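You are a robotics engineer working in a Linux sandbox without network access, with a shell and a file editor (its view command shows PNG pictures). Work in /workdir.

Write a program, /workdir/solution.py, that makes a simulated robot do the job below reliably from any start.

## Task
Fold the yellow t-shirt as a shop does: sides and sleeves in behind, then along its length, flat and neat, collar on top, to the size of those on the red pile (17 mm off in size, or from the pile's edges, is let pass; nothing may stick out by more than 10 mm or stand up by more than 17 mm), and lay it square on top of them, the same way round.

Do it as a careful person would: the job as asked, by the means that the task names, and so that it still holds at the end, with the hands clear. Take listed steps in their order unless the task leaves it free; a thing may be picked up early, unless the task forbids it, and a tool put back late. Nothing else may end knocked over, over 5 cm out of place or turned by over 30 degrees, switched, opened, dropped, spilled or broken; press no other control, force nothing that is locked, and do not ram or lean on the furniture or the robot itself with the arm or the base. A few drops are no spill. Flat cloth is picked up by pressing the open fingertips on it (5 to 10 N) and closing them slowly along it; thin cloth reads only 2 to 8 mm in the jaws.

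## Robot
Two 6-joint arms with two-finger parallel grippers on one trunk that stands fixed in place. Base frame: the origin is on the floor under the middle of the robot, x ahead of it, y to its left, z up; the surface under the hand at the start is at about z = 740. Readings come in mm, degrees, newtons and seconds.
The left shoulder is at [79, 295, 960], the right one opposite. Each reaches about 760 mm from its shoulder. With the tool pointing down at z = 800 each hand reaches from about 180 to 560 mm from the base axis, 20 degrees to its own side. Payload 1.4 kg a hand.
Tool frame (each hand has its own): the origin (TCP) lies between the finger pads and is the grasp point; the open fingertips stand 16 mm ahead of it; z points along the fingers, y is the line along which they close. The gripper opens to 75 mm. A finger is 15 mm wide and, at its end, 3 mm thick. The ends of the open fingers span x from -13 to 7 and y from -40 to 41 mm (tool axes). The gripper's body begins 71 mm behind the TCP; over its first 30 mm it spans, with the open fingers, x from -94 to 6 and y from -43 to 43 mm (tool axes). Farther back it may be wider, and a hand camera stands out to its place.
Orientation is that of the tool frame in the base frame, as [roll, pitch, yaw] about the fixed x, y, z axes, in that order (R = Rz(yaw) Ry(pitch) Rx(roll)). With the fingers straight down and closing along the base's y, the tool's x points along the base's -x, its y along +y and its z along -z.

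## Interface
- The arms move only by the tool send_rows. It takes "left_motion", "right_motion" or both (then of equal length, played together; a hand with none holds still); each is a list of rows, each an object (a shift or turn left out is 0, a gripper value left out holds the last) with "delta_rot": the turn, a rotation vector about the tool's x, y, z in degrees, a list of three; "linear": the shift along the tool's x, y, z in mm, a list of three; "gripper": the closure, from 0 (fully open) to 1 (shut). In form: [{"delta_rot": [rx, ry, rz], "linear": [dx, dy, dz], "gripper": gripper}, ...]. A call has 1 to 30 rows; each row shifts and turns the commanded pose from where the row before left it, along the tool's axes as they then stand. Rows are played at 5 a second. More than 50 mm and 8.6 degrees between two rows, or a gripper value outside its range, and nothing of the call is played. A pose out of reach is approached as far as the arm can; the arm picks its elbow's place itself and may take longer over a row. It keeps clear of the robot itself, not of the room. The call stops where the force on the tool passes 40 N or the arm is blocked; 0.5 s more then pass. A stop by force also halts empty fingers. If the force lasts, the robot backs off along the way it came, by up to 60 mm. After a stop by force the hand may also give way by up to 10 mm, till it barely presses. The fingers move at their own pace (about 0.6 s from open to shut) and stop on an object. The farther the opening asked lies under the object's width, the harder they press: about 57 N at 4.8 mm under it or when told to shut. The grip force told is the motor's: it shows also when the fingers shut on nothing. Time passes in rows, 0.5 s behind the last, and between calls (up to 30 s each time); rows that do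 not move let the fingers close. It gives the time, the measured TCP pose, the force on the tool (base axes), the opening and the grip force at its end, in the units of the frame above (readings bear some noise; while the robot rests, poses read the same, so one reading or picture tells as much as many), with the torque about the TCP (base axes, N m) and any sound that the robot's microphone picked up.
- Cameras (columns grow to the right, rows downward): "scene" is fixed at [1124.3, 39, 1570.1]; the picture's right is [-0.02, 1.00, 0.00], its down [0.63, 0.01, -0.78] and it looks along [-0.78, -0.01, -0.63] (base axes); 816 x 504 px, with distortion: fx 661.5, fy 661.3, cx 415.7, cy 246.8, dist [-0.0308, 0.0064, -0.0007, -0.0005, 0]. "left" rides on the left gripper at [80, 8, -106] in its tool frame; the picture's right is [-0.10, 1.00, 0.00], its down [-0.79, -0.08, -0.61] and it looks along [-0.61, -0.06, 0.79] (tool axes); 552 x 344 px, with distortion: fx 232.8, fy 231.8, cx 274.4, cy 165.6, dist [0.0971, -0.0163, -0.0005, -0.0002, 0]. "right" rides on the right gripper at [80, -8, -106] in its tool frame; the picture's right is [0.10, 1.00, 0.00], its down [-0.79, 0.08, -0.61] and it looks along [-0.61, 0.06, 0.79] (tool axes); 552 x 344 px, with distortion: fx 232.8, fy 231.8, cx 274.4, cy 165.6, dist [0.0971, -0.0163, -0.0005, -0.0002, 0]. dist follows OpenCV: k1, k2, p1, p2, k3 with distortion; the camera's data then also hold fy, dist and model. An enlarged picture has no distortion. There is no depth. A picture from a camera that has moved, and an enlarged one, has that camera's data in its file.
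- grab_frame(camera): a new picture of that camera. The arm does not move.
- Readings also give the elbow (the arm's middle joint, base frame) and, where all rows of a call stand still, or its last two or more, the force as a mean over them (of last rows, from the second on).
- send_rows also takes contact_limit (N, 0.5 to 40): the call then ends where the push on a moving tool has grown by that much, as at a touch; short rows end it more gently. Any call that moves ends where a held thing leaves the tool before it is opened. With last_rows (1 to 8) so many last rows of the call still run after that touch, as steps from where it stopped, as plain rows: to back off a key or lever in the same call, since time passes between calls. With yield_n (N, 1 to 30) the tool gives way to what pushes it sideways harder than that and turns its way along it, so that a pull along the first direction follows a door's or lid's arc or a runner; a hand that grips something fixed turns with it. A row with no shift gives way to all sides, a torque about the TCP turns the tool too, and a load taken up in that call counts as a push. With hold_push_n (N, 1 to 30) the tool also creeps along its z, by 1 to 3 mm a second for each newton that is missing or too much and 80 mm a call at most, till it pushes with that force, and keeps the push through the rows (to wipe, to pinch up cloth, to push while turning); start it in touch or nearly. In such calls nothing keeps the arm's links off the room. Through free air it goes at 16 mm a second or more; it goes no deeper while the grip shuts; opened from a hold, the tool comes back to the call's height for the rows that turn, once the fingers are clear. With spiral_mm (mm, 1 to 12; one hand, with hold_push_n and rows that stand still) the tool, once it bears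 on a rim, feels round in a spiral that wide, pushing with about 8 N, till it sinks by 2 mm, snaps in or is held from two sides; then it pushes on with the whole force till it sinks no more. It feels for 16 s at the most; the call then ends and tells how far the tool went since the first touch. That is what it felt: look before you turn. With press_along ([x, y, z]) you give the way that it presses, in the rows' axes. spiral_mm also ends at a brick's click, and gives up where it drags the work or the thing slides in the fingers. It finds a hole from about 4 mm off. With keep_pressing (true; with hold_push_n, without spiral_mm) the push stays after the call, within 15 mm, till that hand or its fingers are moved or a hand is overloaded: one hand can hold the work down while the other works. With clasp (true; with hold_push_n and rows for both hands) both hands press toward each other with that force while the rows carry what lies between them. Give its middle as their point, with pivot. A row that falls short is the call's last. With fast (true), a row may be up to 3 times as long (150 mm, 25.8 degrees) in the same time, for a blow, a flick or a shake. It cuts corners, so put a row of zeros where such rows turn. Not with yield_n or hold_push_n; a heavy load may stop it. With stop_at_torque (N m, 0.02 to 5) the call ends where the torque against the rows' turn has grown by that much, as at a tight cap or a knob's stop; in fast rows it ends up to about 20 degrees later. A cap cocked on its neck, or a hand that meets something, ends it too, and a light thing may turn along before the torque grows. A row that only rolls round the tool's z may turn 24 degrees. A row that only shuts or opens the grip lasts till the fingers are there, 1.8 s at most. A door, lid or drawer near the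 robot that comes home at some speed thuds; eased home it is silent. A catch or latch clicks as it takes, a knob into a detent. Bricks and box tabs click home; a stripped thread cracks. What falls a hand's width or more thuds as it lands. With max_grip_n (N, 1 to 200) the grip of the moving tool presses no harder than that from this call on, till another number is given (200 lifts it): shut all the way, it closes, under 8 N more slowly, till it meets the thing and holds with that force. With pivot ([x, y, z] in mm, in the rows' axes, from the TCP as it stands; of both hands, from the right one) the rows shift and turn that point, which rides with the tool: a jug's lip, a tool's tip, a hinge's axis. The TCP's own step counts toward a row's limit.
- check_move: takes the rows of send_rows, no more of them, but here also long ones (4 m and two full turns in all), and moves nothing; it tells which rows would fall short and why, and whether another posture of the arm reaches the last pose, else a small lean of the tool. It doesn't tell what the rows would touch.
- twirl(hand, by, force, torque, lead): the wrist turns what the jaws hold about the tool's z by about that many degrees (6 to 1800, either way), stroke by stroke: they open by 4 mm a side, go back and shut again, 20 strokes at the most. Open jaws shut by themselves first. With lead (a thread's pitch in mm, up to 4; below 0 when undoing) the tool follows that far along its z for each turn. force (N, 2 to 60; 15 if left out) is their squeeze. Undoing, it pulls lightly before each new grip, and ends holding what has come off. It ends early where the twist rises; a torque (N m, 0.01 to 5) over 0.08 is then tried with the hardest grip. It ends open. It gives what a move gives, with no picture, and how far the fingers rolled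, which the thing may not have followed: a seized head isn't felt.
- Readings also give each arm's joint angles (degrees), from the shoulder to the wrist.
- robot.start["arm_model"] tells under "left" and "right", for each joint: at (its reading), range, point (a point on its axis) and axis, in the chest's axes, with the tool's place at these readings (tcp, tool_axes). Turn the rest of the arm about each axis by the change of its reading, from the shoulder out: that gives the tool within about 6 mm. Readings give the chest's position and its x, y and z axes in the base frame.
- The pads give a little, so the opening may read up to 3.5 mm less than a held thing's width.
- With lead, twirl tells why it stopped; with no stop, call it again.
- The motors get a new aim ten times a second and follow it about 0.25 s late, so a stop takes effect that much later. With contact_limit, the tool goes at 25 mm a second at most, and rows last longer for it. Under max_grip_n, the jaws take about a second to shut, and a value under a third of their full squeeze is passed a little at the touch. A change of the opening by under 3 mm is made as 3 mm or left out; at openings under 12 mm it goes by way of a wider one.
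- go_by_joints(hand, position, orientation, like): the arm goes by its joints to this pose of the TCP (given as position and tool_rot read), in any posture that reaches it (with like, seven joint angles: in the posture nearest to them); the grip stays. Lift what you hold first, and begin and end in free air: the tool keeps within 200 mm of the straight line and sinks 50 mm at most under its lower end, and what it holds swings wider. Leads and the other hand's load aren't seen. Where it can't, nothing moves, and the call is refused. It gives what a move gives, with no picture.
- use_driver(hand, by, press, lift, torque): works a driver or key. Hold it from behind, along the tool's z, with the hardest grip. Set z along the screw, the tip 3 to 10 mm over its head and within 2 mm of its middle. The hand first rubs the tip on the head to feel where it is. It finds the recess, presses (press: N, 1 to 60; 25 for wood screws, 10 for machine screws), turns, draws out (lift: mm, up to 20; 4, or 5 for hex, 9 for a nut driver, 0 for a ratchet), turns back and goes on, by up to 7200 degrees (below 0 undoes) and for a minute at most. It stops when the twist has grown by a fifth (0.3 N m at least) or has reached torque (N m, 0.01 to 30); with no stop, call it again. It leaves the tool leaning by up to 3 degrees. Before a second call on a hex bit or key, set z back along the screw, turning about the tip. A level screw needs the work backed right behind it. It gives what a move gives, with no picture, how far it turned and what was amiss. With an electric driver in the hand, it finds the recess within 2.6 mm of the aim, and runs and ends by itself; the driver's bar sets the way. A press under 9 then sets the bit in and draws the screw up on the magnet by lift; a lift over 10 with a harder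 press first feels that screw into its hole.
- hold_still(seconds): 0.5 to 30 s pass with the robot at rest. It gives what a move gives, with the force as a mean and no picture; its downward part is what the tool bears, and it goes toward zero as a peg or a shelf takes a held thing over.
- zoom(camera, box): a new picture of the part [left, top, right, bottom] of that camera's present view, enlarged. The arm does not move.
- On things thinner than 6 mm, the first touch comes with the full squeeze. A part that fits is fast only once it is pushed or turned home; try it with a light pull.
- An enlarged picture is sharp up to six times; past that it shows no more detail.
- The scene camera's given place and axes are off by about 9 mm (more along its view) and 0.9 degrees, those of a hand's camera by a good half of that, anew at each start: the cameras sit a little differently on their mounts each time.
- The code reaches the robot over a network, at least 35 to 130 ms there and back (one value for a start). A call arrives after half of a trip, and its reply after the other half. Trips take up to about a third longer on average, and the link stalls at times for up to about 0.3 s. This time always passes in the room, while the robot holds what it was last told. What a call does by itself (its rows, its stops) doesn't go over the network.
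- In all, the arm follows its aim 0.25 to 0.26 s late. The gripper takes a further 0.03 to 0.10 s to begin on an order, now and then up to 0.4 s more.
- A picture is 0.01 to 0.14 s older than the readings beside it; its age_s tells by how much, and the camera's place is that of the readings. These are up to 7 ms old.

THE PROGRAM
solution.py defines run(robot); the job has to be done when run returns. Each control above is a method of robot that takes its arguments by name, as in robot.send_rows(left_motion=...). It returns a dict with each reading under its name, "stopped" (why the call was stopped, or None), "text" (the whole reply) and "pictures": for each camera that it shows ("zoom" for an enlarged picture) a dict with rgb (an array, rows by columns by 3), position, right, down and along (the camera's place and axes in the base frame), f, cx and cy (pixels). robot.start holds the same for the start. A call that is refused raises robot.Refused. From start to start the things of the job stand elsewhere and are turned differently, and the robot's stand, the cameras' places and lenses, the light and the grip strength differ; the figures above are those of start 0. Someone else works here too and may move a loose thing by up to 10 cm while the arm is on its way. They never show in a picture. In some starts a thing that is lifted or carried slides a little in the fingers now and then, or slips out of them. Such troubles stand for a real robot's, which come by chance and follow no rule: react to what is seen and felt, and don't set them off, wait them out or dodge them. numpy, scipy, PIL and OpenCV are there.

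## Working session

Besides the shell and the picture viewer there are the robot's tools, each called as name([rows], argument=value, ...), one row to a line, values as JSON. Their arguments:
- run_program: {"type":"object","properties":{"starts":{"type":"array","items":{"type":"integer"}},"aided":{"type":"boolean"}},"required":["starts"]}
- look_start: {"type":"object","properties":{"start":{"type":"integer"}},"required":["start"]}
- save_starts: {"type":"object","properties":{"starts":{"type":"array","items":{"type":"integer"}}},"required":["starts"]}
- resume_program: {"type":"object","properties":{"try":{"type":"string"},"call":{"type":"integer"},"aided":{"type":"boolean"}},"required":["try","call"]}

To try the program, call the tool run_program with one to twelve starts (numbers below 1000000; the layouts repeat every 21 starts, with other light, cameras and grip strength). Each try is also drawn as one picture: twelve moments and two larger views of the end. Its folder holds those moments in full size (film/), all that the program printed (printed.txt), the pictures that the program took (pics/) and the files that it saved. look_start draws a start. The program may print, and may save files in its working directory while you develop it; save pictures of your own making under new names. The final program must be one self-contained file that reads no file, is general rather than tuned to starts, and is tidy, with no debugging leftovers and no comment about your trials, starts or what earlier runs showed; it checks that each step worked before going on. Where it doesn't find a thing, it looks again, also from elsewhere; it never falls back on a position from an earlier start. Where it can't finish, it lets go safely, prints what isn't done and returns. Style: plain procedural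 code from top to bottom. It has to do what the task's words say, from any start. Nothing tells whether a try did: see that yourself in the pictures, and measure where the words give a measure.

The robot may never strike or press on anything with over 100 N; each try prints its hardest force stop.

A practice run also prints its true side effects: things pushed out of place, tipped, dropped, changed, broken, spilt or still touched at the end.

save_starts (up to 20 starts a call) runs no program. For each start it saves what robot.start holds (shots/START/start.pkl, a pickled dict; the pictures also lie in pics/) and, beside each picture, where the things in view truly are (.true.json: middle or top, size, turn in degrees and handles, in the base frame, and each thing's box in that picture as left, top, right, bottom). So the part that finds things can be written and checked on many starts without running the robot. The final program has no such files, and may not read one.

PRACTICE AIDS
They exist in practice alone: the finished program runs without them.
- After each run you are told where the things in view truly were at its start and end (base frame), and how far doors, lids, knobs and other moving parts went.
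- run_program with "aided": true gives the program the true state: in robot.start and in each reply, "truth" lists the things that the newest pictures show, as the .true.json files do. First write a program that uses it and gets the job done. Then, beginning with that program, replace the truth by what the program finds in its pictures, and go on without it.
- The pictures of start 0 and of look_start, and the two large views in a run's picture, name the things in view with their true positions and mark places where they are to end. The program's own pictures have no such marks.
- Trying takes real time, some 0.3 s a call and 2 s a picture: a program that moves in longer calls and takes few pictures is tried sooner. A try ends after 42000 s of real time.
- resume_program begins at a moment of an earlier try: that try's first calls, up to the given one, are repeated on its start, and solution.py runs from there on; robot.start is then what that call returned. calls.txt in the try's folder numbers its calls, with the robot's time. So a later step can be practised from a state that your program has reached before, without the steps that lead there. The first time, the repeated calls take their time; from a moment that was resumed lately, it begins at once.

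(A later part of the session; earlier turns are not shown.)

```bash
cd /workdir/dev; cat parts/p5_fold.py parts/p6_pile.py parts/p7_run.py
```

```text
# ---------------------------------------------------------------- folding

FOLDED = np.array([226.0, 188.0])
BEND = 12.0                                              # a fold comes to lie so far inside the line that the hands are mirrored about
SIDE_GRIPS = np.array([CUFF + [12, 0], HEM_CORNER])


def arc(start, end, level, last_height):
    """A flat arc that turns a flap over without pulling at the cloth that lies."""
    share = np.linspace(0, 1, 9)
    heights = last_height * share + (10 + 0.3 * length(end - start)) * np.sin(np.pi * share)
    return at_height(start + (end - start) * (1 - np.cos(np.pi * share[:, None])) / 2, level + heights)


def plan_pull(bot, pose, grips, ends, last_height):
    """The move that pinches at one or two grips and turns the cloth over to these ends, all in the frame of a pose."""
    starts, ends = to_table(pose, grips), to_table(pose, ends)
    way = unit((ends - starts).mean(0))
    tracks = [arc(start, end, bot.table_z, last_height) for start, end in zip(starts, ends)]
    move = easiest(plan_move(bot, dict(zip(hands, tracks)), dict.fromkeys(hands, bearing(way)), np.zeros(len(tracks[0])),
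                             (30, 25), np.r_[30 * way, -7]) for hands in itertools.permutations(HANDS, len(grips)))
    move.follows = np.eye(2) - 2 * np.outer(way, way)
    return move


def pull_cost(bot, poses, grips, ends):
    """Roughly how hard that move is, with two hands, at each of many poses."""
    way = unit(np.mean(ends - grips, 0))
    costs = []
    for hands in (HANDS, HANDS[::-1]):
        places = dict(zip(hands, np.moveaxis(placed(poses, ends + 15 * way), 1, 0)))
        costs.append(pinching_cost(bot, hands, poses, grips, bearing(way))
                     + ease(pair_room(bot, places), *(laying_room(bot, hand, places[hand]) for hand in hands)))
    return np.min(costs, 0)


def side_cost(bot, poses, side):
    grips = (SIDE_GRIPS - [-8, 13]) * [1, side]
    return pull_cost(bot, poses, grips, grips * [1, -1] + [0, side * (FOLDED[1] + 2 * BEND)])


def hem_cost(bot, poses):
    grips = mirrored([15 - SHIRT_LENGTH, FOLDED[1] / 2 - 15])
    return pull_cost(bot, poses, grips, grips * [-1, 1] - [2 * (FOLDED[0] + BEND), 0])


def folding_cost(bot, poses):
    """How hard it is to fold a shirt that lies flat at these poses; between the folds it can be slid, at a price."""
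    sides = [side_cost(bot, poses, side) for side in (1, -1)]
    return np.minimum(*sides) + 0.6 * np.minimum(np.maximum(*sides), 4) + 0.4 * np.minimum(hem_cost(bot, poses), 4)


def folded_edge(shirt, pose, side):
    """The straight edge on one side of a shirt, as the pose of its point beside the collar."""
    x, y = from_table(pose, shirt.outline).T
    on_edge = (side * y > 20) & (x > 25 - SHIRT_LENGTH) & (x < -45)
    if on_edge.sum() > 40:
        slope, offset = np.polyfit(x[on_edge], y[on_edge], 1)
        dev_say("edge", side, "at", side * offset, side * (offset - 430 * slope), "rough", np.abs(y[on_edge] - slope * x[on_edge] - offset).max())  #DEV
        if np.std(y[on_edge] - slope * x[on_edge]) < 8 and abs(slope) < 0.1 and abs(side * (offset - 100 * slope) - FOLDED[1] / 2) < 25:
            return moved(pose, 0, offset, np.degrees(np.arctan(slope)))
    raise Spoilt("a side is not folded in straight")


def find_unfolded(bot, pose, folded_side):
    """Look at a shirt that should lie flat near a pose, but for one folded side (0 for none)."""
    shirt = find_shirt(bot, to_table(pose, SHIRT_CORNERS), 5)
    part = RIM_Y * folded_side < 55
    pose, _ = match_rim(shirt, BODY_RIM & part, pose[2] + np.arange(-36, 37, 3.0))
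    if not lies_flat(shirt, pose, part):
        raise Spoilt("the shirt no longer lies flat")
    return shirt, pose


def find_folded(bot, pose, size, height):
    """Look at a shirt that should lie folded to about this size near a pose."""
    shirt = find_shirt(bot, to_table(pose, corners_of(size + 40)), height)
    pose, seen = measure_folded(shirt, pose[2])
    dev_folded(bot, shirt, pose, seen)  #DEV
    if np.abs(seen - size).max() > 45:
        raise Spoilt("the shirt is not folded to its size")
    return shirt, pose, seen


def try_move(bot, shirt, pose, cost_at, plan_at):
    """Do the move that `plan_at` plans, or else slide the shirt to where it is easier.

    Gives the move if it was done, and the pose at which the shirt is to be looked for.
    """
    move = plan_at(pose)
    dev_say("try at", pose, "strain %.1f" % move.strain, "rough %.1f" % cost_at(pose[None])[0])  #DEV
    if move.strain > EASY or cost_at(pose[None])[0] > EASY + 3:
        goal = make_way(bot, shirt, pose, cost_at, plan_at, move.strain)
        if goal is not None:
            return None, goal
        if move.strain > 4 * EASY:
            raise GiveUp("the shirt is not folded: the arms can't reach round it")
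    if carry_out(bot, move):
        return move, pose
    bot.misses += 1
    return None, pose


def fold_side(bot, shirt, pose, side, folded_side):
    """Fold one side in with its sleeve; gives the pose at which the shirt then lies."""
    bot.misses = 0
    for _ in range(8):
        line = np.array([0, side * (FOLDED[1] / 2 + BEND), 0])
        if folded_side:
            edge = moved(folded_edge(shirt, pose, folded_side), 0, side * (FOLDED[1] + BEND))
            line = np.r_[from_table(pose, edge[:2]), edge[2] - pose[2]]
        grips = grips_near(shirt, pose, SIDE_GRIPS * [1, side], 13 + 3 * bot.misses)
        ends = to_table(line, from_table(line, grips) * [1, -1])

        def cost_at(poses):
            return pull_cost(bot, poses, grips, ends) + 0.4 * np.minimum(hem_cost(bot, poses) if folded_side else side_cost(bot, poses, -side), 4)

        def plan_at(pose):
            move = plan_pull(bot, pose, grips, ends, 24)
            move.kind, move.opening = "side", 26 + 5 * bot.misses
            return move

        move, pose = try_move(bot, shirt, pose, cost_at, plan_at)
        if move:
            return pose
        shirt, pose = find_unfolded(bot, pose, folded_side)
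    raise Spoilt("a side is not folded in")


def fold_length(bot, pose):
    """Fold the hem of the long strip, whose middle is near this pose, up to the shoulders; gives the pose of the pack."""
    bot.misses = 0
    for _ in range(8):
        shirt, pose, size = find_folded(bot, pose, np.array([SHIRT_LENGTH, FOLDED[1]]), 7)
        grips = grips_near(shirt, pose, corners_of(size)[1:3], 15 + 3 * bot.misses)
        ends = grips * [-1, 1] + [size[0] - 2 * (FOLDED[0] + BEND), 0]

        def plan_at(pose):
            move = plan_pull(bot, pose, grips, ends, 30)
            move.kind, move.opening = "length", 30 + 5 * bot.misses
            return move

        move, pose = try_move(bot, shirt, pose, lambda poses: pull_cost(bot, poses, grips, ends), plan_at)
        if move:
            return moved(pose, (size[0] - FOLDED[0]) / 2)
    raise Spoilt("the shirt is not folded along its length")


def fold(bot, shirt, pose):
    """Fold a shirt that lies flat and face down; gives the pose of the pack, which is still face down."""
    first = min((1, -1), key=lambda side: side_cost(bot, pose[None], side)[0])
    pose = fold_side(bot, shirt, pose, first, 0)
    shirt, pose = find_unfolded(bot, pose, first)
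    pose = fold_side(bot, shirt, pose, -first, first)
    return fold_length(bot, moved(pose, -SHIRT_LENGTH / 2))
# ---------------------------------------------------------------- onto the pile

TRAIL = 190.0                                            # a pack drawn by a corner follows like a trailer this long
DRAG_LIFT = 90.0


def trailing(skew, distance):
    """What is left of the angle between a drawn pack and its straight way after some distance."""
    return 2 * np.degrees(np.arctan(np.tan(np.radians(wrap(skew)) / 2) * np.exp(-distance / TRAIL)))


def drag_ways(bot, hand, poses, grip, steers):
    """For a pack at each pose, the best bend in the way by which a hand draws it at `grip` onto the pile, and its cost.

    The last leg runs along the pile's diagonal, or off it by one of the angles `steers`.
    """
    last = bot.pile.pose[2] + bearing(grip)
    legs, steers = (x.ravel() for x in np.meshgrid(np.arange(270, 471, 25.0), steers))
    end = to_table(bot.pile.pose, grip)
    bends = end - legs[:, None] * heading(last + steers)
    starts = placed(poses, [grip])
    distance, way = length(bends - starts), bearing(bends - starts)
    skew = wrap(poses[:, 2:] + bearing(grip) - way)
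    at_bend = way + trailing(skew, distance)
    second_skew = wrap(at_bend - last - steers)
    error = steers + trailing(second_skew, legs)
    middles = (starts + bends) / 2 - length(grip) * heading(way + trailing(skew, distance / 2))[..., :]
    rooms = [730 - length(bends - bot.arms[hand].root[:2]), off_platform(bends) - 50, off_pile(bot, bends) + 10,
             lying_room(bot, middles) - 105, lying_room(bot, bends - length(grip) * heading(at_bend)) - 105,
             pinching_room(bot, hand, starts, poses[:, 2:] + bearing(grip)), 720 - length(end - bot.arms[hand].root[:2])]
    cost = (sum(ease(np.broadcast_to(room, skew.shape).ravel()) for room in rooms).reshape(skew.shape)
            + (skew / 55) ** 4 * np.minimum(distance / 40, 1) + (second_skew / 30) ** 2 + (distance + legs) / 500 + (steers / 12) ** 2)
    if np.ptp(steers):
        cost += error ** 2
    return bends[cost.argmin(1)], cost.min(1)


def drag_cost(bot, poses):
    grips = mirrored(np.array([-1, 1]) * (FOLDED / 2 - 15))
    return np.min([drag_ways(bot, hand, poses, grip, [0.0])[1] for hand in HANDS for grip in grips], 0)


def plan_drag(bot, pose, grips):
    """The move that draws the pack by one of these corners up onto the pile."""
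    ways = [(hand, grip, *(x[0] for x in drag_ways(bot, hand, pose[None], grip, np.arange(-25, 26, 1.0)))) for hand in HANDS for grip in grips]
    hand, grip, bend, cost = min(ways, key=lambda way: way[3])
    start, first = to_table(pose, grip), pose[2] + bearing(grip)
    end = to_table(bot.pile.pose, grip - 6 * unit(grip))
    leg, total = length(end - bend), length(end - bend) + length(bend - start)
    lifts = DRAG_LIFT * np.array([0.95, 0.7, 0.4, 0])
    to_go = np.r_[total, np.linspace(total - 10, 52, int(total / 45)), lifts ** 2 / (lifts + 130)]
    places = np.stack([np.interp(to_go, [0, leg, total], x) for x in zip(end, bend, start)], 1)
    heights = np.interp(to_go, [52, 160, 300, 380], [bot.pile.top + DRAG_LIFT, bot.pile.top + 63, bot.pile.top + 30, bot.table_z + 45])
    heights[:2], heights[-4:] = bot.table_z + np.array([0, 25]), bot.pile.top + 14 + 0.85 * lifts
    angles = [first]
    for step in np.diff(places, axis=0):
        angles.append(angles[-1] + trailing(angles[-1] - bearing(step), length(step)) - wrap(angles[-1] - bearing(step)))
    move = plan_move(bot, {hand: at_height(places, heights)}, {hand: first}, np.array(angles) - first, (25, 8))
    move.kind, move.strain, move.speeds = "drag", move.strain + 1.5 * cost, 240
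    move.follows = turn(2, bot.pile.pose[2] - pose[2])[:2, :2]
    return move


def hanging_pack(grips, size, level):
    """The pack as it hangs from two grips at its fold, to be laid on this level."""
    hang = size[0] / 2 - grips[:, 0].mean()
    return SimpleNamespace(span=length(grips[0] - grips[1]), hang=hang, run=hang + 30, level=level, slack=(25, 12), comb=0)


def lay_for(landings, grips):
    """Where the hands end when the pack, held at two grips at its fold, is turned over and laid at these poses."""
    return moved(landings, grips[:, 0].mean() + 4, -grips[:, 1].mean(), 180)


def turning_cost(bot, hands, poses, grips, lays):
    swing = swing_to(hands, poses[:, 2] + 90, lays, 1)
    return pinching_cost(bot, hands, poses, grips, 0) + (swing / 75) ** 2


def choose_landing(bot, pose, size, grips):
    """Where to lay the pack when it is turned over: on the pile if both hands reach that, else where it can be drawn there.

    Gives a few choices of hands, pose and level, the best first.
    """
    landings = all_poses(bot)
    lying = np.vstack([corners_of(size + 30), mirrored([size[0] / 2 + 40, 0]), mirrored([0, size[1] / 2 + 15])])
    landings = landings[lying_room(bot, placed(landings, lying)).min(1) > 0]
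    near = landings[length(landings[:, :2] - bot.pile.pose[:2]) < 450]
    drag_start = near[np.argmin(drag_cost(bot, near) + np.min([length(near[:, :2] - arm.root[:2]) for arm in bot.arms.values()], 0) / 100)]
    options = []
    for hands in (HANDS, HANDS[::-1]):
        for poses, level in ((bot.pile.pose[None], bot.pile.top), (landings, bot.table_z)):
            cost = laying_cost(bot, hands, lay_for(poses, grips), 1, hanging_pack(grips, size, level))
            poses, cost = poses[cost < 5], cost[cost < 5]
            if len(poses) and dev_direct(level > bot.table_z):  #DEV
                cost += np.minimum(turning_cost(bot, hands, pose[None], grips, lay_for(poses, grips)), 3)
                if level == bot.table_z:
                    sliding = 4 + length(poses[:, :2] - drag_start[:2]) / 200 + np.abs(wrap(poses[:, 2] - drag_start[2])) / 20
                    drags = drag_cost(bot, poses)
                    cost += 2 + np.where(drags < 4, drags, sliding)
                options += [(cost[i], hands, poses[i], level) for i in best_few(poses, cost, 3)]
    return [option[1:] for option in sorted(options, key=lambda option: option[0])]


def plan_turn_over(bot, pose, size, grips, hands, landing, level):
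    move = plan_lay(bot, hands, to_table(pose, grips), [pose[2]] * 2, lay_for(landing, grips), 1, hanging_pack(grips, size, level),
                    to_table(pose, [size[0] / 2 - 60, 0]))
    move.kind, move.follows = "turn over", (turn(2, landing[2]) * [1, -1, 1] @ turn(2, -pose[2]))[:2, :2]
    return move


def turn_over(bot, pose):
    """Lift the pack at its fold and lay it collar up; gives the pose and the level at which it lies."""
    bot.misses = 0
    for _ in range(8):
        shirt, pose, size = find_folded(bot, pose, FOLDED, 12)
        find_pile(bot, to_table(bot.pile.pose, corners_of(bot.pile.size + 40)))
        grips = grips_near(shirt, pose, corners_of(size)[1:3], 17 + 3 * bot.misses)
        for hands, landing, level in choose_landing(bot, pose, size, grips):
            easy_start = np.array([480 + 0.0, 0, landing[2] + 180])
            if min(plan_turn_over(bot, at, size, grips, hands, landing, level).strain for at in (pose, easy_start)) < EASY + 3:
                break
        dev_say("landing", hands, landing, level)  #DEV
        move, pose = try_move(bot, shirt, pose, lambda poses: turning_cost(bot, hands, poses, grips, lay_for(landing, grips)),
                              lambda pose: plan_turn_over(bot, pose, size, grips, hands, landing, level))
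        if move:
            return landing, level
    raise Spoilt("the folded shirt is not turned collar up")


def drag_onto_pile(bot, pose):
    bot.misses = 0
    for _ in range(8):
        shirt, pose, size = find_folded(bot, pose, FOLDED, 12)
        grips = grips_near(shirt, pose, corners_of(size)[1:3], 15 + 3 * bot.misses)
        move, pose = try_move(bot, shirt, pose, lambda poses: drag_cost(bot, poses), lambda pose: plan_drag(bot, pose, grips))
        if move:
            return
    raise Spoilt("the folded shirt is not on the pile")


def plan_nudge(bot, shirt, pose, size):
    """The short pull at its rim that brings the pack most nearly square on the pile; None if none helps."""
    corners = corners_of(size)
    wanted = from_table(pose, to_table(bot.pile.pose, corners)) - corners
    pulls = np.mgrid[-60:61:2, -60:61:2].reshape(2, -1).T.astype(float)
    options = []
    for grip in grips_near(shirt, pose, np.vstack([corners, (corners + np.roll(corners, 1, 0)) / 2]), 15):
        turns = (grip[0] * pulls[:, 1] - grip[1] * pulls[:, 0]) / (80 ** 2 + length(grip) ** 2)
        left = wanted - pulls[:, None] - turns[:, None, None] * ((corners - grip)[:, ::-1] * [-1, 1])
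        errors = np.sqrt((left ** 2).sum(-1).mean(1)) + 1000 * (unit(pulls) @ unit(grip) < 0.25)
        best = errors.argmin()
        options.append((errors[best] + 3 * (grip[0] > 50), grip, pulls[best], np.degrees(turns[best])))
    for error, grip, pull, swing in sorted(options, key=lambda option: option[0]):
        if error < 0.8 * np.sqrt((wanted ** 2).sum(1).mean()):
            start, end = to_table(pose, [grip, grip + pull])
            share = np.array([0, 0, 0.3, 0.7, 1, 1])
            track = at_height(start + share[:, None] * (end - start), bot.pile.top + np.array([0, 16, 24, 24, 20, 14]))
            move = easiest(plan_move(bot, {hand: track}, {hand: pose[2] + bearing(grip)}, swing * share, (35, 10)) for hand in HANDS)
            move.kind, move.follows, move.speeds = "nudge", np.eye(2), 120
            dev_say("nudge", grip, pull, "left %.1f" % error, "strain %.1f" % move.strain)  #DEV
            if move.strain < 2 * EASY:
                return move


def square_on_pile(bot):
    """Nudge the pack till it lies square on the pile; gives by how much its edges are still off."""
    for attempt in range(4):
        shirt, pose, size = find_folded(bot, bot.pile.pose, FOLDED, 54)
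        off = np.abs(from_table(bot.pile.pose, to_table(pose, corners_of(size))) - corners_of(size)).max()
        dev_say("ON PILE", from_table(bot.pile.pose, pose[:2]), "turn %.1f" % wrap(pose[2] - bot.pile.pose[2]), "size", size, "off %.1f" % off)  #DEV
        move = off > 8 and attempt < 3 and plan_nudge(bot, shirt, pose, size)
        if not move:
            return off
        carry_out(bot, move)
# ---------------------------------------------------------------- the job

def do_job(bot):
    survey(bot)
    find_pile(bot)
    for _ in range(3):
        try:
            pose, level = turn_over(bot, fold(bot, *spread(bot)))
            if level < bot.pile.top:
                drag_onto_pile(bot, pose)
            square_on_pile(bot)
            return
        except Spoilt as reason:
            dev_spoilt(bot, reason)  #DEV
            failure = reason
    raise failure


def run(robot):
    bot = wake(robot)
    try:
        do_job(bot)
    except GiveUp as reason:
        print("Not done:", reason)
    travel(bot, dict.fromkeys(HANDS, PARKED), FULL_OPENING)
```

```bash
cd /workdir/dev; cat hooks.py; cat parts/p0_head.py; cat build.py
```

```text
# ================= development hooks
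import os, sys, time, pickle, traceback
sys.path.insert(0,'/workdir/dev')
from rec import Rec
np.set_printoptions(precision=1,suppress=True,linewidth=220)
try: START=int(os.getcwd().split('start')[-1].split('_')[0])
except Exception: START=0
DEV=SimpleNamespace(last='heap',marks=[],t0=time.time(),limit=100*60,peeks=True,spoilt=0)
def dev_say(*a): print(*a,flush=True)
def _things(bot,name): return [t for t in (getattr(bot.robot,'truth',None) or []) if name in t['name']]
def slim(bot):
    return {k:v for k,v in vars(bot).items() if k in('errors','arms','scene_errors','table','table_z','pile','mounts','casts','fingertips')}|{'lenses':{h:{k:v for k,v in l.items() if k!='rgb'} for h,l in bot.lenses.items()}}
def dev_pile(bot): print('PILE',bot.pile.pose,bot.pile.size,[(t['centre'],t['yaw']) for t in _things(bot,'red')])
def dev_look(bot,shirt,height):
    bot.robot.note('look',what=DEV.last,bot=slim(bot),views=[{a:b for a,b in vars(v).items() if a not in('masks','rgb')} for v in shirt.views],outline=shirt.outline,truth=bot.robot.truth,marks=DEV.marks,height=height)
    y=_things(bot,'yellow'); print(f'LOOK #{bot.robot.n} after {DEV.last} t={(time.time()-DEV.t0)/60:.0f}min area',len(shirt.points)*4,'views',len(shirt.views),{k:y[0][k] for k in('centre','top_z')} if y else None,flush=True)
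    DEV.marks=[]
    if time.time()-DEV.t0>DEV.limit: raise GiveUp('dev time limit')
def dev_neck(bot,pose):
    y=_things(bot,'yellow'); return ('neck',from_table(pose,y[0]['neck'][:2])) if y else ''
def dev_truth_face(bot,pose):
    y=_things(bot,'yellow')
    if not y: return None
    c=from_table(pose,np.array(y[0]['own_corners'])[:,:2])[:,1]; return bool(c[3]>c[2])
def dev_face(bot,pose,picture):
    face=dev_truth_face(bot,pose); bot.robot.note('collar',picture=picture.astype('f2'),face=face,pose=pose,after=DEV.last,neck=dev_neck(bot,pose)); print('FACE up' if face else 'FACE down'); return face
def dev_move(bot,move):
    DEV.last=getattr(move,'kind','slide'); slide=DEV.last=='slide'
    P={h:tip_pose(bot.arms[h],p[[0,-1 if slide else -3]]) for h,p in move.paths.items()}; DEV.marks=[p for t,_ in P.values() for p in t]
    print('MOVE',DEV.last,'strain %.1f'%move.strain,'cost %.1f'%getattr(move,'cost',0),getattr(move,'lay',getattr(move,'goal','')),*[f"{h} {t[0]}->{t[1]} jaws {bearing(T[:,:,1])} lean {np.degrees(np.arccos(-T[:,2,2]))}" for h,(t,T) in P.items()],flush=True)
    bot.robot.note('move',kind=DEV.last,paths=move.paths)
def dev_note(bot,what,move):
    i={'missed':0,'got':0,'slid':-1}.get(what,-3)
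    print('  ',what,*[f"{h} {tip_now(bot,h)-tip_pose(bot.arms[h],p[i])[0]} w{bot.reply[h+'_gripper_width']}" for h,p in move.paths.items()],bot.reply['stopped'] or '',flush=True)
    if what in('missed','lost'): DEV.last+=' '+what; print(bot.reply['text'][:400])
    if what in('laid','lost','missed','slid') and DEV.peeks:
        dev_peek(bot,np.mean([tip_now(bot,h) for h in move.paths],0),260,f'{DEV.last} {what}')
def dev_peek(bot,point,half,tag):
    lens=bot.robot.start['pictures']['scene']; v=SimpleNamespace(camera='scene',nudge=np.zeros(3),told=told_pose(lens)); W,H=816,504
    C,A=camera_pose(bot,v); c=pixels_of(lens,(point-C)@A); r=lens['f']*half/length(point-C)*np.array([1,H/W]); c=np.clip(c,r,[W,H]-r)
    try: bot.robot.zoom(camera='scene',box=np.clip(np.r_[c-r,c+r],0,[W,H,W,H]).astype(int).tolist()); bot.robot.note('peek',tag=tag)
    except Exception as e: print('peek',e)
def dev_folded(bot,shirt,pose,size):
    out=off_box(from_table(pose,shirt.outline),-size/2,size/2); print('FOLDED',pose,size,'out %.1f in %.1f'%(out.max(),out.min()),dev_neck(bot,pose)); bot.robot.note('box',pose=pose,size=size)
def dev_spoilt(bot,reason):
    print('SPOILT',reason); DEV.spoilt+=1
def dev_shoulder(s):
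    y=V.shoulder; return np.array([np.interp(y,HALF_SHIRT[2:6,1],HALF_SHIRT[2:6,0]),y])
def dev_direct(on_pile): return V.direct or not on_pile
V=SimpleNamespace(shoulder=[115,138,160][START%3],direct=(START//3)%2==0)
_run=run
def run(robot):
    print(V)
    try: _run(Rec(robot))
    except Exception: traceback.print_exc(file=sys.stdout)
    print('END cpu',time.process_time(),'min',(time.time()-DEV.t0)/60); print(' '*3000)
"""Spread a crumpled yellow t-shirt, fold it as a shop does and lay it on the red pile.

Lengths are in mm and angles in degrees; places are in the robot's base frame.
"""
import itertools
from types import SimpleNamespace

import cv2
import numpy as np
from scipy import ndimage
from scipy.optimize import least_squares, minimize
from scipy.spatial import cKDTree
from scipy.spatial.transform import Rotation

HANDS = ("left", "right")
SIDE = {"left": 1, "right": -1}
OTHER = {"left": "right", "right": "left"}
TABLE_HEIGHT = 740.0


class GiveUp(Exception):
    """A step could not be done; the text says which."""


class Spoilt(GiveUp):
    """The shirt doesn't lie as it should, and has to be spread out afresh."""


# ---------------------------------------------------------------- geometry

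def turn(axis, degrees):
    """Rotation matrices about x, y or z (axis 0, 1 or 2)."""
    a = np.radians(np.asarray(degrees, float))
    i, j = (axis + 1) % 3, (axis + 2) % 3
    m = np.zeros(a.shape + (3, 3))
    m[..., axis, axis] = 1
    m[..., i, i] = m[..., j, j] = np.cos(a)
    m[..., j, i] = np.sin(a)
    m[..., i, j] = -np.sin(a)
    return m


def twist(vector):
    return Rotation.from_rotvec(vector, degrees=True).as_matrix()


def length(v):
    return np.linalg.norm(v, axis=-1)


def unit(v):
    return v / np.maximum(length(v), 1e-9)[..., None]


def bearing(v):
    return np.degrees(np.arctan2(v[..., 1], v[..., 0]))


def heading(degrees):
    a = np.radians(degrees)
    return np.stack([np.cos(a), np.sin(a)], -1)


def wrap(degrees, period=360):
    return (degrees + period / 2) % period - period / 2


def at_height(xy, z):
    xy = np.asarray(xy, float)
    return np.stack(np.broadcast_arrays(xy[..., 0], xy[..., 1], z), -1)


def to_table(pose, points):
    """Points given in a flat frame (x, y, turn), as places on the table."""
    return np.asarray(points, float) @ turn(2, pose[2])[:2, :2].T + pose[:2]


def from_table(pose, points):
    return (np.asarray(points, float) - pose[:2]) @ turn(2, pose[2])[:2, :2]


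def placed(poses, points):
    """Points given in each of many flat frames, as places on the table."""
    points = np.asarray(points, float)
    along = heading(poses[:, None, 2])
    return poses[:, None, :2] + along * points[:, :1] + along[..., ::-1] * [-1, 1] * points[:, 1:]


def moved(poses, x, y=0.0, degrees=0.0):
    """One or many flat frames, shifted along their own axes and then turned."""
    along = heading(poses[..., 2])
    return at_height(poses[..., :2] + x * along + y * along[..., ::-1] * [-1, 1], poses[..., 2] + degrees)


def mirrored(point):
    return np.array([point, point], float) * [[1, 1], [1, -1]]


def corners_of(size):
    return np.asarray(size) / 2 * [[1, 1], [-1, 1], [-1, -1], [1, -1]]


def between(a, b, count):
    """So many even steps from a, left out, to b."""
    return np.linspace(a, b, max(int(np.ceil(count)), 1) + 1)[1:]


def disk(radius):
    return cv2.getStructuringElement(cv2.MORPH_ELLIPSE, (2 * radius + 1, 2 * radius + 1))
"""build.py [dev|final]"""
import glob,sys,re
src='\n\n'.join(open(f).read() for f in sorted(glob.glob('/workdir/dev/parts/p*.py')))
dev=src+'\n\n'+open('/workdir/dev/hooks.py').read()
open('/workdir/dev/lib.py','w').write(dev)
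if sys.argv[1:]==['dev']: open('/workdir/solution.py','w').write(dev)
if sys.argv[1:]==['final']: open('/workdir/solution.py','w').write(''.join(l for l in src.splitlines(True) if not l.rstrip().endswith('#DEV')))
```

```bash
cd /workdir/dev; cat x5.py | head -120; cat mock.py; cat sets.py; ls ../ ; ls ../runs 2>/dev/null | tail -30
```

```text
import os; os.environ["OPENBLAS_NUM_THREADS"]="1"
import sys; sys.path.insert(0,'/workdir/dev')
from ex import *
@guarded
def run(robot):
    bot,k=resumed(robot,'010_start12',190); pile=bot.pile
    shirt=look(bot,'before',k['outline']); pose=np.array([509.3,-182.3,263.7])
    edge=straight_edge(shirt,pose,1); line=np.r_[to_table(edge,[0,-194]),edge[2]]
    grips=[edge_grip(shirt,to_table(pose,[-135,-230]),14),corner_grip(shirt,to_table(pose,[-430,-155]),14)]
    ends=[to_table(line,from_table(line,g[0])*[1,-1]+[0,-6]) for g in grips]
    fold_over(bot,pull(bot,grips,ends,24,0,1),26,35,16,'side')
    shirt=look(bot,'side',shirt.outline,7,marks=[g[0] for g in grips]+ends)
    strip,size=measure_folded(shirt,np.r_[to_table(pose,[-215,0]),pose[2]]); print('STRIP',strip,size); peek(bot,strip[:2],260,tag='strip')
    goal=np.array([440.,-20,220])
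    slide(bot,plan_slide(bot,strip,goal,[[135,0],[-135,0]],bot.table_z+4,90))
    shirt=look(bot,'slid',box_of(goal,size),7,lines=[box_of(goal,size)])
    strip,size=measure_folded(shirt,goal); print('STRIP',strip,size)
    top=np.r_[to_table(strip,[size[0]/2,0]),strip[2]]; F=FOLDED[0]+5
    for attempt in range(3):
        grips=[(corner_grip(shirt,to_table(top,[-20,y]),16+4*attempt,25)[0],top[2]+90) for y in (size[1]/2,-size[1]/2)]
        ends=[to_table(top,from_table(top,g[0])*[-1,1]+[-2*F+30,0]) for g in grips]
        if fold_over(bot,pull(bot,grips,ends,28,0,1),32+8*attempt,25,22,'length'): break
        shirt=look(bot,'again',shirt.outline,7)
    guess=np.r_[to_table(top,[-333,0]),top[2]+180]
    shirt=look(bot,'length',box_of(guess,FOLDED),12,marks=[g[0] for g in grips]+ends,lines=[box_of(guess,FOLDED)])
    pack,size=measure_folded(shirt,guess); print('PACK',pack,size)
    box=box_of(pile.pose,pile.size); goal=pile.pose
    for lift in (90,160,290):
        if lift==90: drag(bot,plan_drag(bot,shirt,pack,size,goal,lift),'drag')
        else: relay(bot,shirt,pack,size,goal,lift,f'lift{lift}')
        shirt=look(bot,f'lift {lift}',box,54,lines=[box]); peek(bot,np.r_[goal[:2],pile.top+10],190,tag=f'{lift} end')
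        print('RED',things(robot,'red')); pack,size=measure_folded(shirt,goal); print('PLACED',from_table(goal,pack[:2]),pack[2]-goal[2],size)
"""Kinematic mock: the cloth does what is meant."""
import sys,io,contextlib,os; os.environ['OPENBLAS_NUM_THREADS']='1'
import lib
from lib import *
from t_feas import fake,blob,lay as LAY
S=pickle.load(open('/workdir/dev/setA.pkl','rb'))
diag=shape_of(np.unpackbits(S[45]['patch']).reshape(MAP_SHAPE)>0).outline
a,b=diag[diag[:,1].argmax()],diag[diag[:,1].argmin()]
DIAG=from_table(np.r_[(a+b)/2,bearing(a-b)+90],diag)   # cuff at +y
class Robot:
    Refused=RuntimeError; truth=[]; n=0
    def __init__(s):
        s.pose={h:tip_pose(AS_TOLD[h],PARKED) for h in HANDS}; s.pose={h:(t+T@TIP_TO_TCP,T) for h,(t,T) in s.pose.items()}; s.w=dict.fromkeys(HANDS,75.); s.gap=1e3; s.low=1e3; s.rows=0
    def note(s,*a,**k): pass
    def reply(s):
        d=dict(stopped=None,text='')
        for h,(p,T) in s.pose.items(): d[h+'_position']=p; d[h+'_tool_rot']=Rotation.from_matrix(T).as_euler('xyz',degrees=True); d[h+'_gripper_width']=s.w[h]
        return d
    def send_rows(s,fast=False,**k):
        for i in range(len(next(iter(k.values())))):
            for key,rows in k.items():
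                h=key[:-7]; p,T=s.pose[h]; r=rows[i]; s.pose[h]=p+T@r['linear'],T@twist(r['delta_rot'])
                assert length(np.array(r['linear']))<=(150 if fast else 50) and length(np.array(r['delta_rot']))<=(25.8 if fast else 8.6)
                if 'gripper' in r: s.w[h]=max(3,75*(1-r['gripper']))
            B=[arm_balls(AS_TOLD[h],read_joints(s.reply(),h)) for h in HANDS]; g=room_between(*B); l=min(room_around(x,740) for x in B); s.rows+=1
            who='<'.join(f.name for f in traceback.extract_stack()[-4:-2][::-1])+f'[{i}]'
            if l<-12 and 'let_go' in who: print('LOW',l,i,[(read_joints(s.reply(),h),tip_pose(AS_TOLD[h],read_joints(s.reply(),h))[0]) for h in HANDS])
            if g<s.gap: s.gap,s.gw=g,who
            if l<s.low and 'pinch' not in who: s.low,s.lw=l,who+('P' if min(room_around(x,0) for x in B)<=l else 'T')
        return s.reply()
def one(start,face):
    bot=fake(start); bot.robot=R=Robot(); bot.reply=R.reply(); bot.aim={h:PARKED.copy() for h in HANDS}; bot.aim_lost=set(); lib.DEV.peeks=False
    lib.V.shoulder=138; lib.V.direct=True
    W=SimpleNamespace(poly=np.array(LAY[start]['yellow'][:2])+110*heading(np.arange(0,360,40.)),face=face,pose=None,log=[])
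    LO={h:lookouts(h) for h in HANDS}; rng=np.random.default_rng(start)
    def find_shirt(bot,near=None,height=3):
        travel(bot,{h:LO[h][rng.integers(2000)] for h in HANDS},75); return blob(W.poly)
    lib.find_shirt=find_shirt; lib.survey=lambda b:0; lib.find_pile=lambda b,n=None:0; lib.shows_front=lambda b,p:W.face
    def log(kind,move):
        W.log.append(f"{kind}{'' if W.pose is None else '@%.0f'%wrap(W.pose[2])}:{move.strain:.0f}"+(f'!gap{R.gap:.0f}:{R.gw}' if R.gap<19 else '')+(f'!low{R.low:.0f}:{R.lw}' if R.low<-3 else '')); R.gap=R.low=1e3
    def carry(bot,move):
        CARRY(bot,move); tips=[tip_pose(bot.arms[h],p[[0,-3]])[0][:,:2] for h,p in move.paths.items()]; k=move.kind
        if k=='line': W.poly=to_table(move.lay,[[15,0],[-200,70],[-480,0],[-200,-70]]); W.pose=None
        if k in('ends','shoulders'): side=np.sign(from_table(move.lay,tips[0][1])[1])
        if k=='ends': W.poly=to_table(move.lay,DIAG*[1,side])
        if k=='shoulders': W.pose=moved(move.lay,54+rng.normal()*5,rng.normal()*5,rng.normal()*2); W.own=SHIRT_CORNERS.copy(); W.face=W.face==(side>0)
        if k=='side': sd=np.sign(from_table(W.pose,tips[0][0])[1]); W.own=np.vstack([between(a,b,30) for a,b in zip(W.own,np.roll(W.own,-1,0))])[::3 if len(W.own)<50 else 30]; W.own=W.own[sd*W.own[:,1]<94]; i=np.argmax(length(W.own-np.roll(W.own,1,0))); W.own=np.insert(W.own,i,[[-20,94],[-430,94]] if sd>0 else [[-430,-94],[-20,-94]],0)
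        if k=='length': W.pose=moved(W.pose,-113); W.own=corners_of(FOLDED)
        if k=='turn over': W.pose=moved(move.lay,-92,0,180)
        if k=='drag': W.pose=moved(bot.pile.pose,8,-9,4)
        if k=='nudge': W.pose=bot.pile.pose
        if W.pose is not None: W.poly=to_table(W.pose,W.own)
        log(k,move); return True
    def sl(bot,move):
        SLIDE(bot,move); W.pose=np.r_[move.goal[:2]+(W.pose[:2]-W.cur[:2])@turn(2,move.goal[2]-W.cur[2])[:2,:2].T,move.goal[2]+W.pose[2]-W.cur[2]]; W.poly=to_table(W.pose,W.own); log('SLIDE',move)
    def mw(bot,shirt,pose,*a): W.cur=pose; return MW(bot,shirt,pose,*a)
    lib.carry_out=carry; lib.slide=sl; lib.make_way=mw
    def spoilt(bot,r): raise GiveUp('spoilt '+str(r))
    lib.dev_spoilt=spoilt; t=time.process_time()
    try: lib.do_job(bot)
    except GiveUp as e: W.log.append('FAIL '+str(e))
    except Exception: W.log.append('ERR '+traceback.format_exc())
    return f"{start} {'up' if face else 'dn'} {time.process_time()-t:.0f}s "+' '.join(W.log)
CARRY,SLIDE,MW=lib.carry_out,lib.slide,lib.make_way
def quiet(a):
    with contextlib.redirect_stdout(io.StringIO()) as f: r=one(*a)
    open(f'/tmp/mock_{a[0]}_{a[1]}.txt','w').write(f.getvalue()); return r
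if __name__=='__main__':
    from multiprocessing import Pool
    jobs=[(int(a.rstrip('ud')),f) for a in sys.argv[1:] for f in {'u':[True],'d':[False]}.get(a[-1],[True,False])]
    with Pool(2) as p:
        for r in p.imap(quiet,jobs): print(r,flush=True)
from dbg import *
def getset(n): return pickle.load(open('/workdir/dev/set%s.pkl'%n,'rb'))
def blob(tips):
    p=np.zeros(MAP_SHAPE,'u1'); cv2.fillPoly(p,[np.round((np.array(tips)-MAP_ORIGIN)/CELL)[:,::-1].astype(np.int32)],1); return shape_of(p>0)
def pic(s,lines=(),dots=(),truth=True):
    im=cv2.imdecode(s['im'],1); px=lambda p:top_px(np.array(p),s['centre'],700,1.4)
    if truth and s['truth']:
        for p,col in zip(s['truth']['own_corners']+[s['truth']['neck']],[(0,0,255),(0,200,255),(255,0,0),(255,0,255),(255,255,255)]): cv2.circle(im,tuple(px(p).tolist()),5,col,1,cv2.LINE_AA)
    for l in lines: cv2.polylines(im,[px(l)],False,(0,0,0),1,cv2.LINE_AA)
    for p in dots: cv2.circle(im,tuple(px(p).tolist()),5,(0,0,0),-1,cv2.LINE_AA)
    return im
def tag(s): return f"{s['run'].split('start')[1]}#{s['n']} {s['what']}"
dev
pics
runs
shots
solution.py
start0
view
009_start1
010_start1
010_start10
010_start12
010_start15
010_start18
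010_start2
010_start4
010_start5
010_start6
010_start7
010_start8
010_start9
011_start12
012_start12
013_start12
014_start12
015_start12
016_start0
016_start10
016_start12
016_start16
016_start2
016_start20
016_start4
016_start5
016_start6
016_start7
016_start8
016_start9
```

```bash
cd /workdir/dev; sed -n 100,215p parts/p1_arm.py; cat show.py; cat peeks.py; cat rec.py
```

```text
def joint_error(arm, torques):
    """How far the joints truly stand from their readings."""
    return arm.offset + arm.sag * torques + arm.play * np.tanh(torques / 0.05)


def pushing(arm, q, force):
    """The joint aim with which the soft arm, held at q, pushes its tip with this force."""
    points, axes, tip, _ = arm_chain(arm, q)
    return q + np.degrees((np.cross(tip[..., None, :] - points, force) * axes).sum(-1) / 1000 / STIFFNESS)


def as_read(arm, q):
    return q - joint_error(arm, weight_torques(arm, q))


def as_true(arm, q):
    return q + joint_error(arm, weight_torques(arm, q))


def read_joints(reply, hand):
    tool = Rotation.from_euler("xyz", reply[hand + "_tool_rot"], degrees=True).as_matrix()
    return joints_for(AS_TOLD[hand], reply[hand + "_position"] - tool @ TIP_TO_TCP, tool)


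def joints_now(bot, hand):
    return as_true(bot.arms[hand], read_joints(bot.reply, hand))


def joints_aimed(bot, hand):
    return as_true(bot.arms[hand], bot.aim[hand])


def tip_now(bot, hand):
    return tip_pose(bot.arms[hand], joints_now(bot, hand))[0]


def row_steps(hand, path):
    """Shifts and turns of the TCP, in its own axes, along a path of joint angles."""
    tip, tool = tip_pose(AS_TOLD[hand], path)
    back = np.swapaxes(tool[:-1], 1, 2)
    shifts = (back @ np.diff(tip + tool @ TIP_TO_TCP, axis=0)[..., None])[..., 0]
    return shifts, Rotation.from_matrix(back @ tool[1:]).as_rotvec(degrees=True)


def play(bot, paths, openings=(), speed=220.0):
    """Move the hands together through true joint angles, with an opening (or None) for each step.

    Steps too long for one row at this speed (mm a second, one for all steps or for each) are divided.
    Tells whether the move ran to its end.
    """
    count = max(len(path) for path in paths.values())
    paths = {hand: np.vstack([bot.aim[hand], as_read(bot.arms[hand], np.array(path))])[np.minimum(np.arange(count + 1), len(path))]
             for hand, path in paths.items()}
    parts = np.ones(count, int)
    for hand, path in paths.items():
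        beyond_reach = np.maximum(JOINT_LOW[2] - path[1:, 2:3], 0)
        path[1:] = np.clip(path[1:] + beyond_reach * [0, -0.5, 1, -0.5, 0, 0], JOINT_LOW, JOINT_HIGH - 1.5)
        shifts, turns = row_steps(hand, path)
        parts = np.maximum(parts, np.ceil(np.maximum(5 * length(shifts) / speed, length(turns) / 17) - 0.1).astype(int))
    rows = {}
    for hand, path in paths.items():
        fine = np.vstack([path[:1]] + [between(a, b, n) for a, b, n in zip(path, path[1:], parts)])
        rows[hand] = [{"linear": s.tolist(), "delta_rot": t.tolist()} for s, t in zip(*row_steps(hand, fine))]
        for index, opening in zip(np.cumsum(parts) - parts, openings):
            if opening is not None:
                rows[hand][index]["gripper"] = float(1 - opening / FULL_OPENING)
        bot.aim[hand] = path[-1]
    fast = any(length(row["linear"]) > 49.9 or length(row["delta_rot"]) > 8.55 for hand in rows for row in rows[hand])
    for first in range(0, parts.sum(), 30):
        bot.reply = bot.robot.send_rows(**{hand + "_motion": rows[hand][first:first + 30] for hand in rows}, fast=bool(fast))
        if bot.reply["stopped"] or "out of reach" in bot.reply["text"]:
            for hand in rows:
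                bot.aim[hand] = read_joints(bot.reply, hand)
                bot.aim_lost.add(hand)
            return False
    return True


def shortfall(gaps):
    """By how much the gaps along each way (the last axis) get smaller than nothing and than they are at its ends."""
    return np.maximum(np.minimum(np.minimum(gaps[..., 0], gaps[..., -1]), 0)[..., None] - gaps, 0).max(-1)


def travel(bot, goals, opening=None):
    """Bring hands through free air to these joint angles, by a way on which the arms meet nothing."""
    ways, balls, costs = {}, {}, {}
    for hand, arm in bot.arms.items():
        start = joints_aimed(bot, hand)
        goal = goals.get(hand, start)
        detours = np.random.default_rng(0).normal([0, -10, 0, 0, 0, 0], [22, 18, 18, 20, 15, 10], (150, 6))
        vias = np.vstack([(start + goal) / 2, start, goal, (start + goal) / 2 + detours, start + detours[:40], goal + detours[:40]])
        vias = np.clip(vias, JOINT_LOW + 4, JOINT_HIGH - 4) if hand in goals else start[None]
        q = np.swapaxes(np.concatenate([np.linspace(start, vias, 9), between(vias, goal, 8)]), 0, 1)
        own = arm_balls(arm, q)
        cost = (shortfall(room_around(own, bot.table_z + 60) - 5) + shortfall(tip_pose(arm, q)[0][..., 2] - bot.table_z - 130)
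                + (np.diff(q, axis=1) ** 2).sum((1, 2)) / 500)
        kept = np.unique(np.r_[np.argsort(cost)[:90:3], np.arange(min(len(q), 3))])
        ways[hand], balls[hand], costs[hand] = q[kept], own[kept], cost[kept]
    total = costs["left"][:, None] + costs["right"] + shortfall(room_between(balls["left"][:, None], balls["right"]) - 28)
    best = dict(zip(HANDS, np.unravel_index(total.argmin(), total.shape)))
    return play(bot, {hand: ways[hand][best[hand], [4, 8, 12, 16]] for hand in goals}, [opening], 480)


def regain_aim(bot):
    """After a move that was cut short the commanded pose is unknown: command a known one."""
    for hand in sorted(bot.aim_lost):
        tip, tool = tip_pose(AS_TOLD[hand], bot.aim[hand])
        try:
            bot.reply = bot.robot.go_by_joints(hand=hand, position=(tip + tool @ TIP_TO_TCP).tolist(),
                                               orientation=Rotation.from_matrix(tool).as_euler("xyz", degrees=True).tolist(),
                                               like=bot.reply[hand + "_joint angles"])
            bot.aim_lost.discard(hand)
        except bot.robot.Refused:
            bot.aim[hand] = read_joints(bot.reply, hand)
"""show.py run [starts] : top-down pictures of all kept looks"""
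from dbg import *
import glob,os
def draw(name,bot,views,k,size=760,res=2.0,centre=None):
    o=k['outline']; c=(o.max(0)+o.min(0))/2 if centre is None else centre
    im=top_view(bot,[v for v in views if v.camera!='scene'] ,c,size,res).copy()
    for t in k.get('truth') or []:
        if 'yellow' in t['name'] and 'own_corners' in t:
            for p,col in zip(t['own_corners']+[t['neck']],[(0,0,255),(0,200,255),(255,0,0),(255,0,255),(255,255,255)]):
                cv2.circle(im,tuple(top_px(np.array(p),c,size,res).tolist()),3,col,1,cv2.LINE_AA)
    for line in k.get('lines',[]): cv2.polylines(im,[top_px(np.array(line),c,size,res)],False,(0,0,0),1,cv2.LINE_AA)
    for p in k.get('marks',[]): cv2.drawMarker(im,tuple(top_px(np.array(p),c,size,res).tolist()),(0,0,0),cv2.MARKER_CROSS,7)
    return im
if __name__=='__main__':
    ims=[];lab=[]; opt=dict(a.split('=') for a in sys.argv[2:] if '=' in a); S=[a for a in sys.argv[2:] if '=' not in a]
    runs=[r for a in sys.argv[1].split(',') for r in ([f'{a}_start{s}' for s in S] or sorted((os.path.basename(p) for p in glob.glob(f'/workdir/runs/{a}_*')),key=lambda r:int(r.split('start')[1].split('_')[0])))]
    for r in runs:
        for name,bot,views,k in eval('looks(r)[%s]'%opt.get('k',':')):
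            ims.append(draw(name,bot,views,k,int(opt.get('size',700)),float(opt.get('res',2.2)))); lab.append(f"{r.split('start')[1]} #{k['n']} {name}")
    sheet(ims,'/workdir/view/a.png',int(opt.get('cols',6)),labels=lab)
"""peeks.py cols width run... : all peek pictures"""
from dbg import *
ims=[];lab=[]
for spec in sys.argv[3:]:
    r,*pick=spec.split(':',1); L=load('/workdir/runs/'+(r if 'start' in r else r.replace('_','_start',1))); got=[]
    for e,f in zip(L,L[1:]):
        if f[1]=='note:peek' and 'zoom' in e[3].get('pictures',{}): got.append((dec(e[3]['pictures']['zoom'])['rgb'],f"{r} {f[2]['tag']}"))
    if pick: got=[g for g in got if any(p in g[1] for p in pick[0].split(','))]
    ims+=[g[0] for g in got]; lab+=[g[1] for g in got]
sheet(ims,'/workdir/view/b.png',int(sys.argv[1]),int(sys.argv[2]),labels=lab)
"""Development wrapper: logs calls and keeps pictures with the readings beside them."""
import time, pickle, cv2, numpy as np, os
class Rec:
    def __init__(s,robot,verbose=True):
        s._r=robot; s.start=robot.start; s.Refused=robot.Refused; s.n=0; s.t0=time.time(); s.last=robot.start; s.verbose=verbose
        s.truth=robot.start.get('truth')
        s.part=0; s.f=open('log.pkl','wb'); s._keep('start',{},robot.start)
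        print('wall start',time.strftime('%H:%M:%S'))
    def _keep(s,name,k,r):
        d={a:b for a,b in r.items() if a!='pictures'}
        d['pictures']={c:dict(p,rgb=cv2.imencode('.jpg',p['rgb'],[cv2.IMWRITE_JPEG_QUALITY,92,cv2.IMWRITE_JPEG_SAMPLING_FACTOR,cv2.IMWRITE_JPEG_SAMPLING_FACTOR_444])[1]) for c,p in r.get('pictures',{}).items()}
        if s.f.tell()>20e6: s.part+=1; s.f=open(f'log{s.part}.pkl','wb')
        pickle.dump((s.n,name,k,d),s.f); s.f.flush()
    def note(s,name,**k):
        pickle.dump((s.n,'note:'+name,k,{}),s.f); s.f.flush()
    def __getattr__(s,name):
        def call(**k):
            t=time.time(); s.n+=1
            r=getattr(s._r,name)(**k)
            s._keep(name,k,r)
            if r.get('truth'): s.truth=r['truth']
            if 'time_s' in r:
                s.last=r
                if s.verbose:
                    ex=[f'{a}: {b}' for a,b in r.items() if 'reach' in a or 'sound' in a or 'heard' in a]
                    print(f"  #{s.n} {name} t={r['time_s']} real={time.time()-t:.0f}/{time.time()-s.t0:.0f}",*[f"{h[0].upper()} {r[h+'_position']} F{r[h+'_force']} w{r[h+'_gripper_width']}" for h in('left','right')],r['stopped'] or '',*ex,flush=True)
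            return r
        return call
def load(path):
    out=[]
    for part in ['']+list(range(1,20)):
        if not os.path.exists(f'{path}/log{part}.pkl'): break
        with open(f'{path}/log{part}.pkl','rb') as f:
            while True:
                try: e=pickle.load(f)
                except Exception: break
                out.append(e)
    return out
def dec(p): return dict(p,rgb=cv2.imdecode(p['rgb'],1)) if p['rgb'].ndim<3 else p
```

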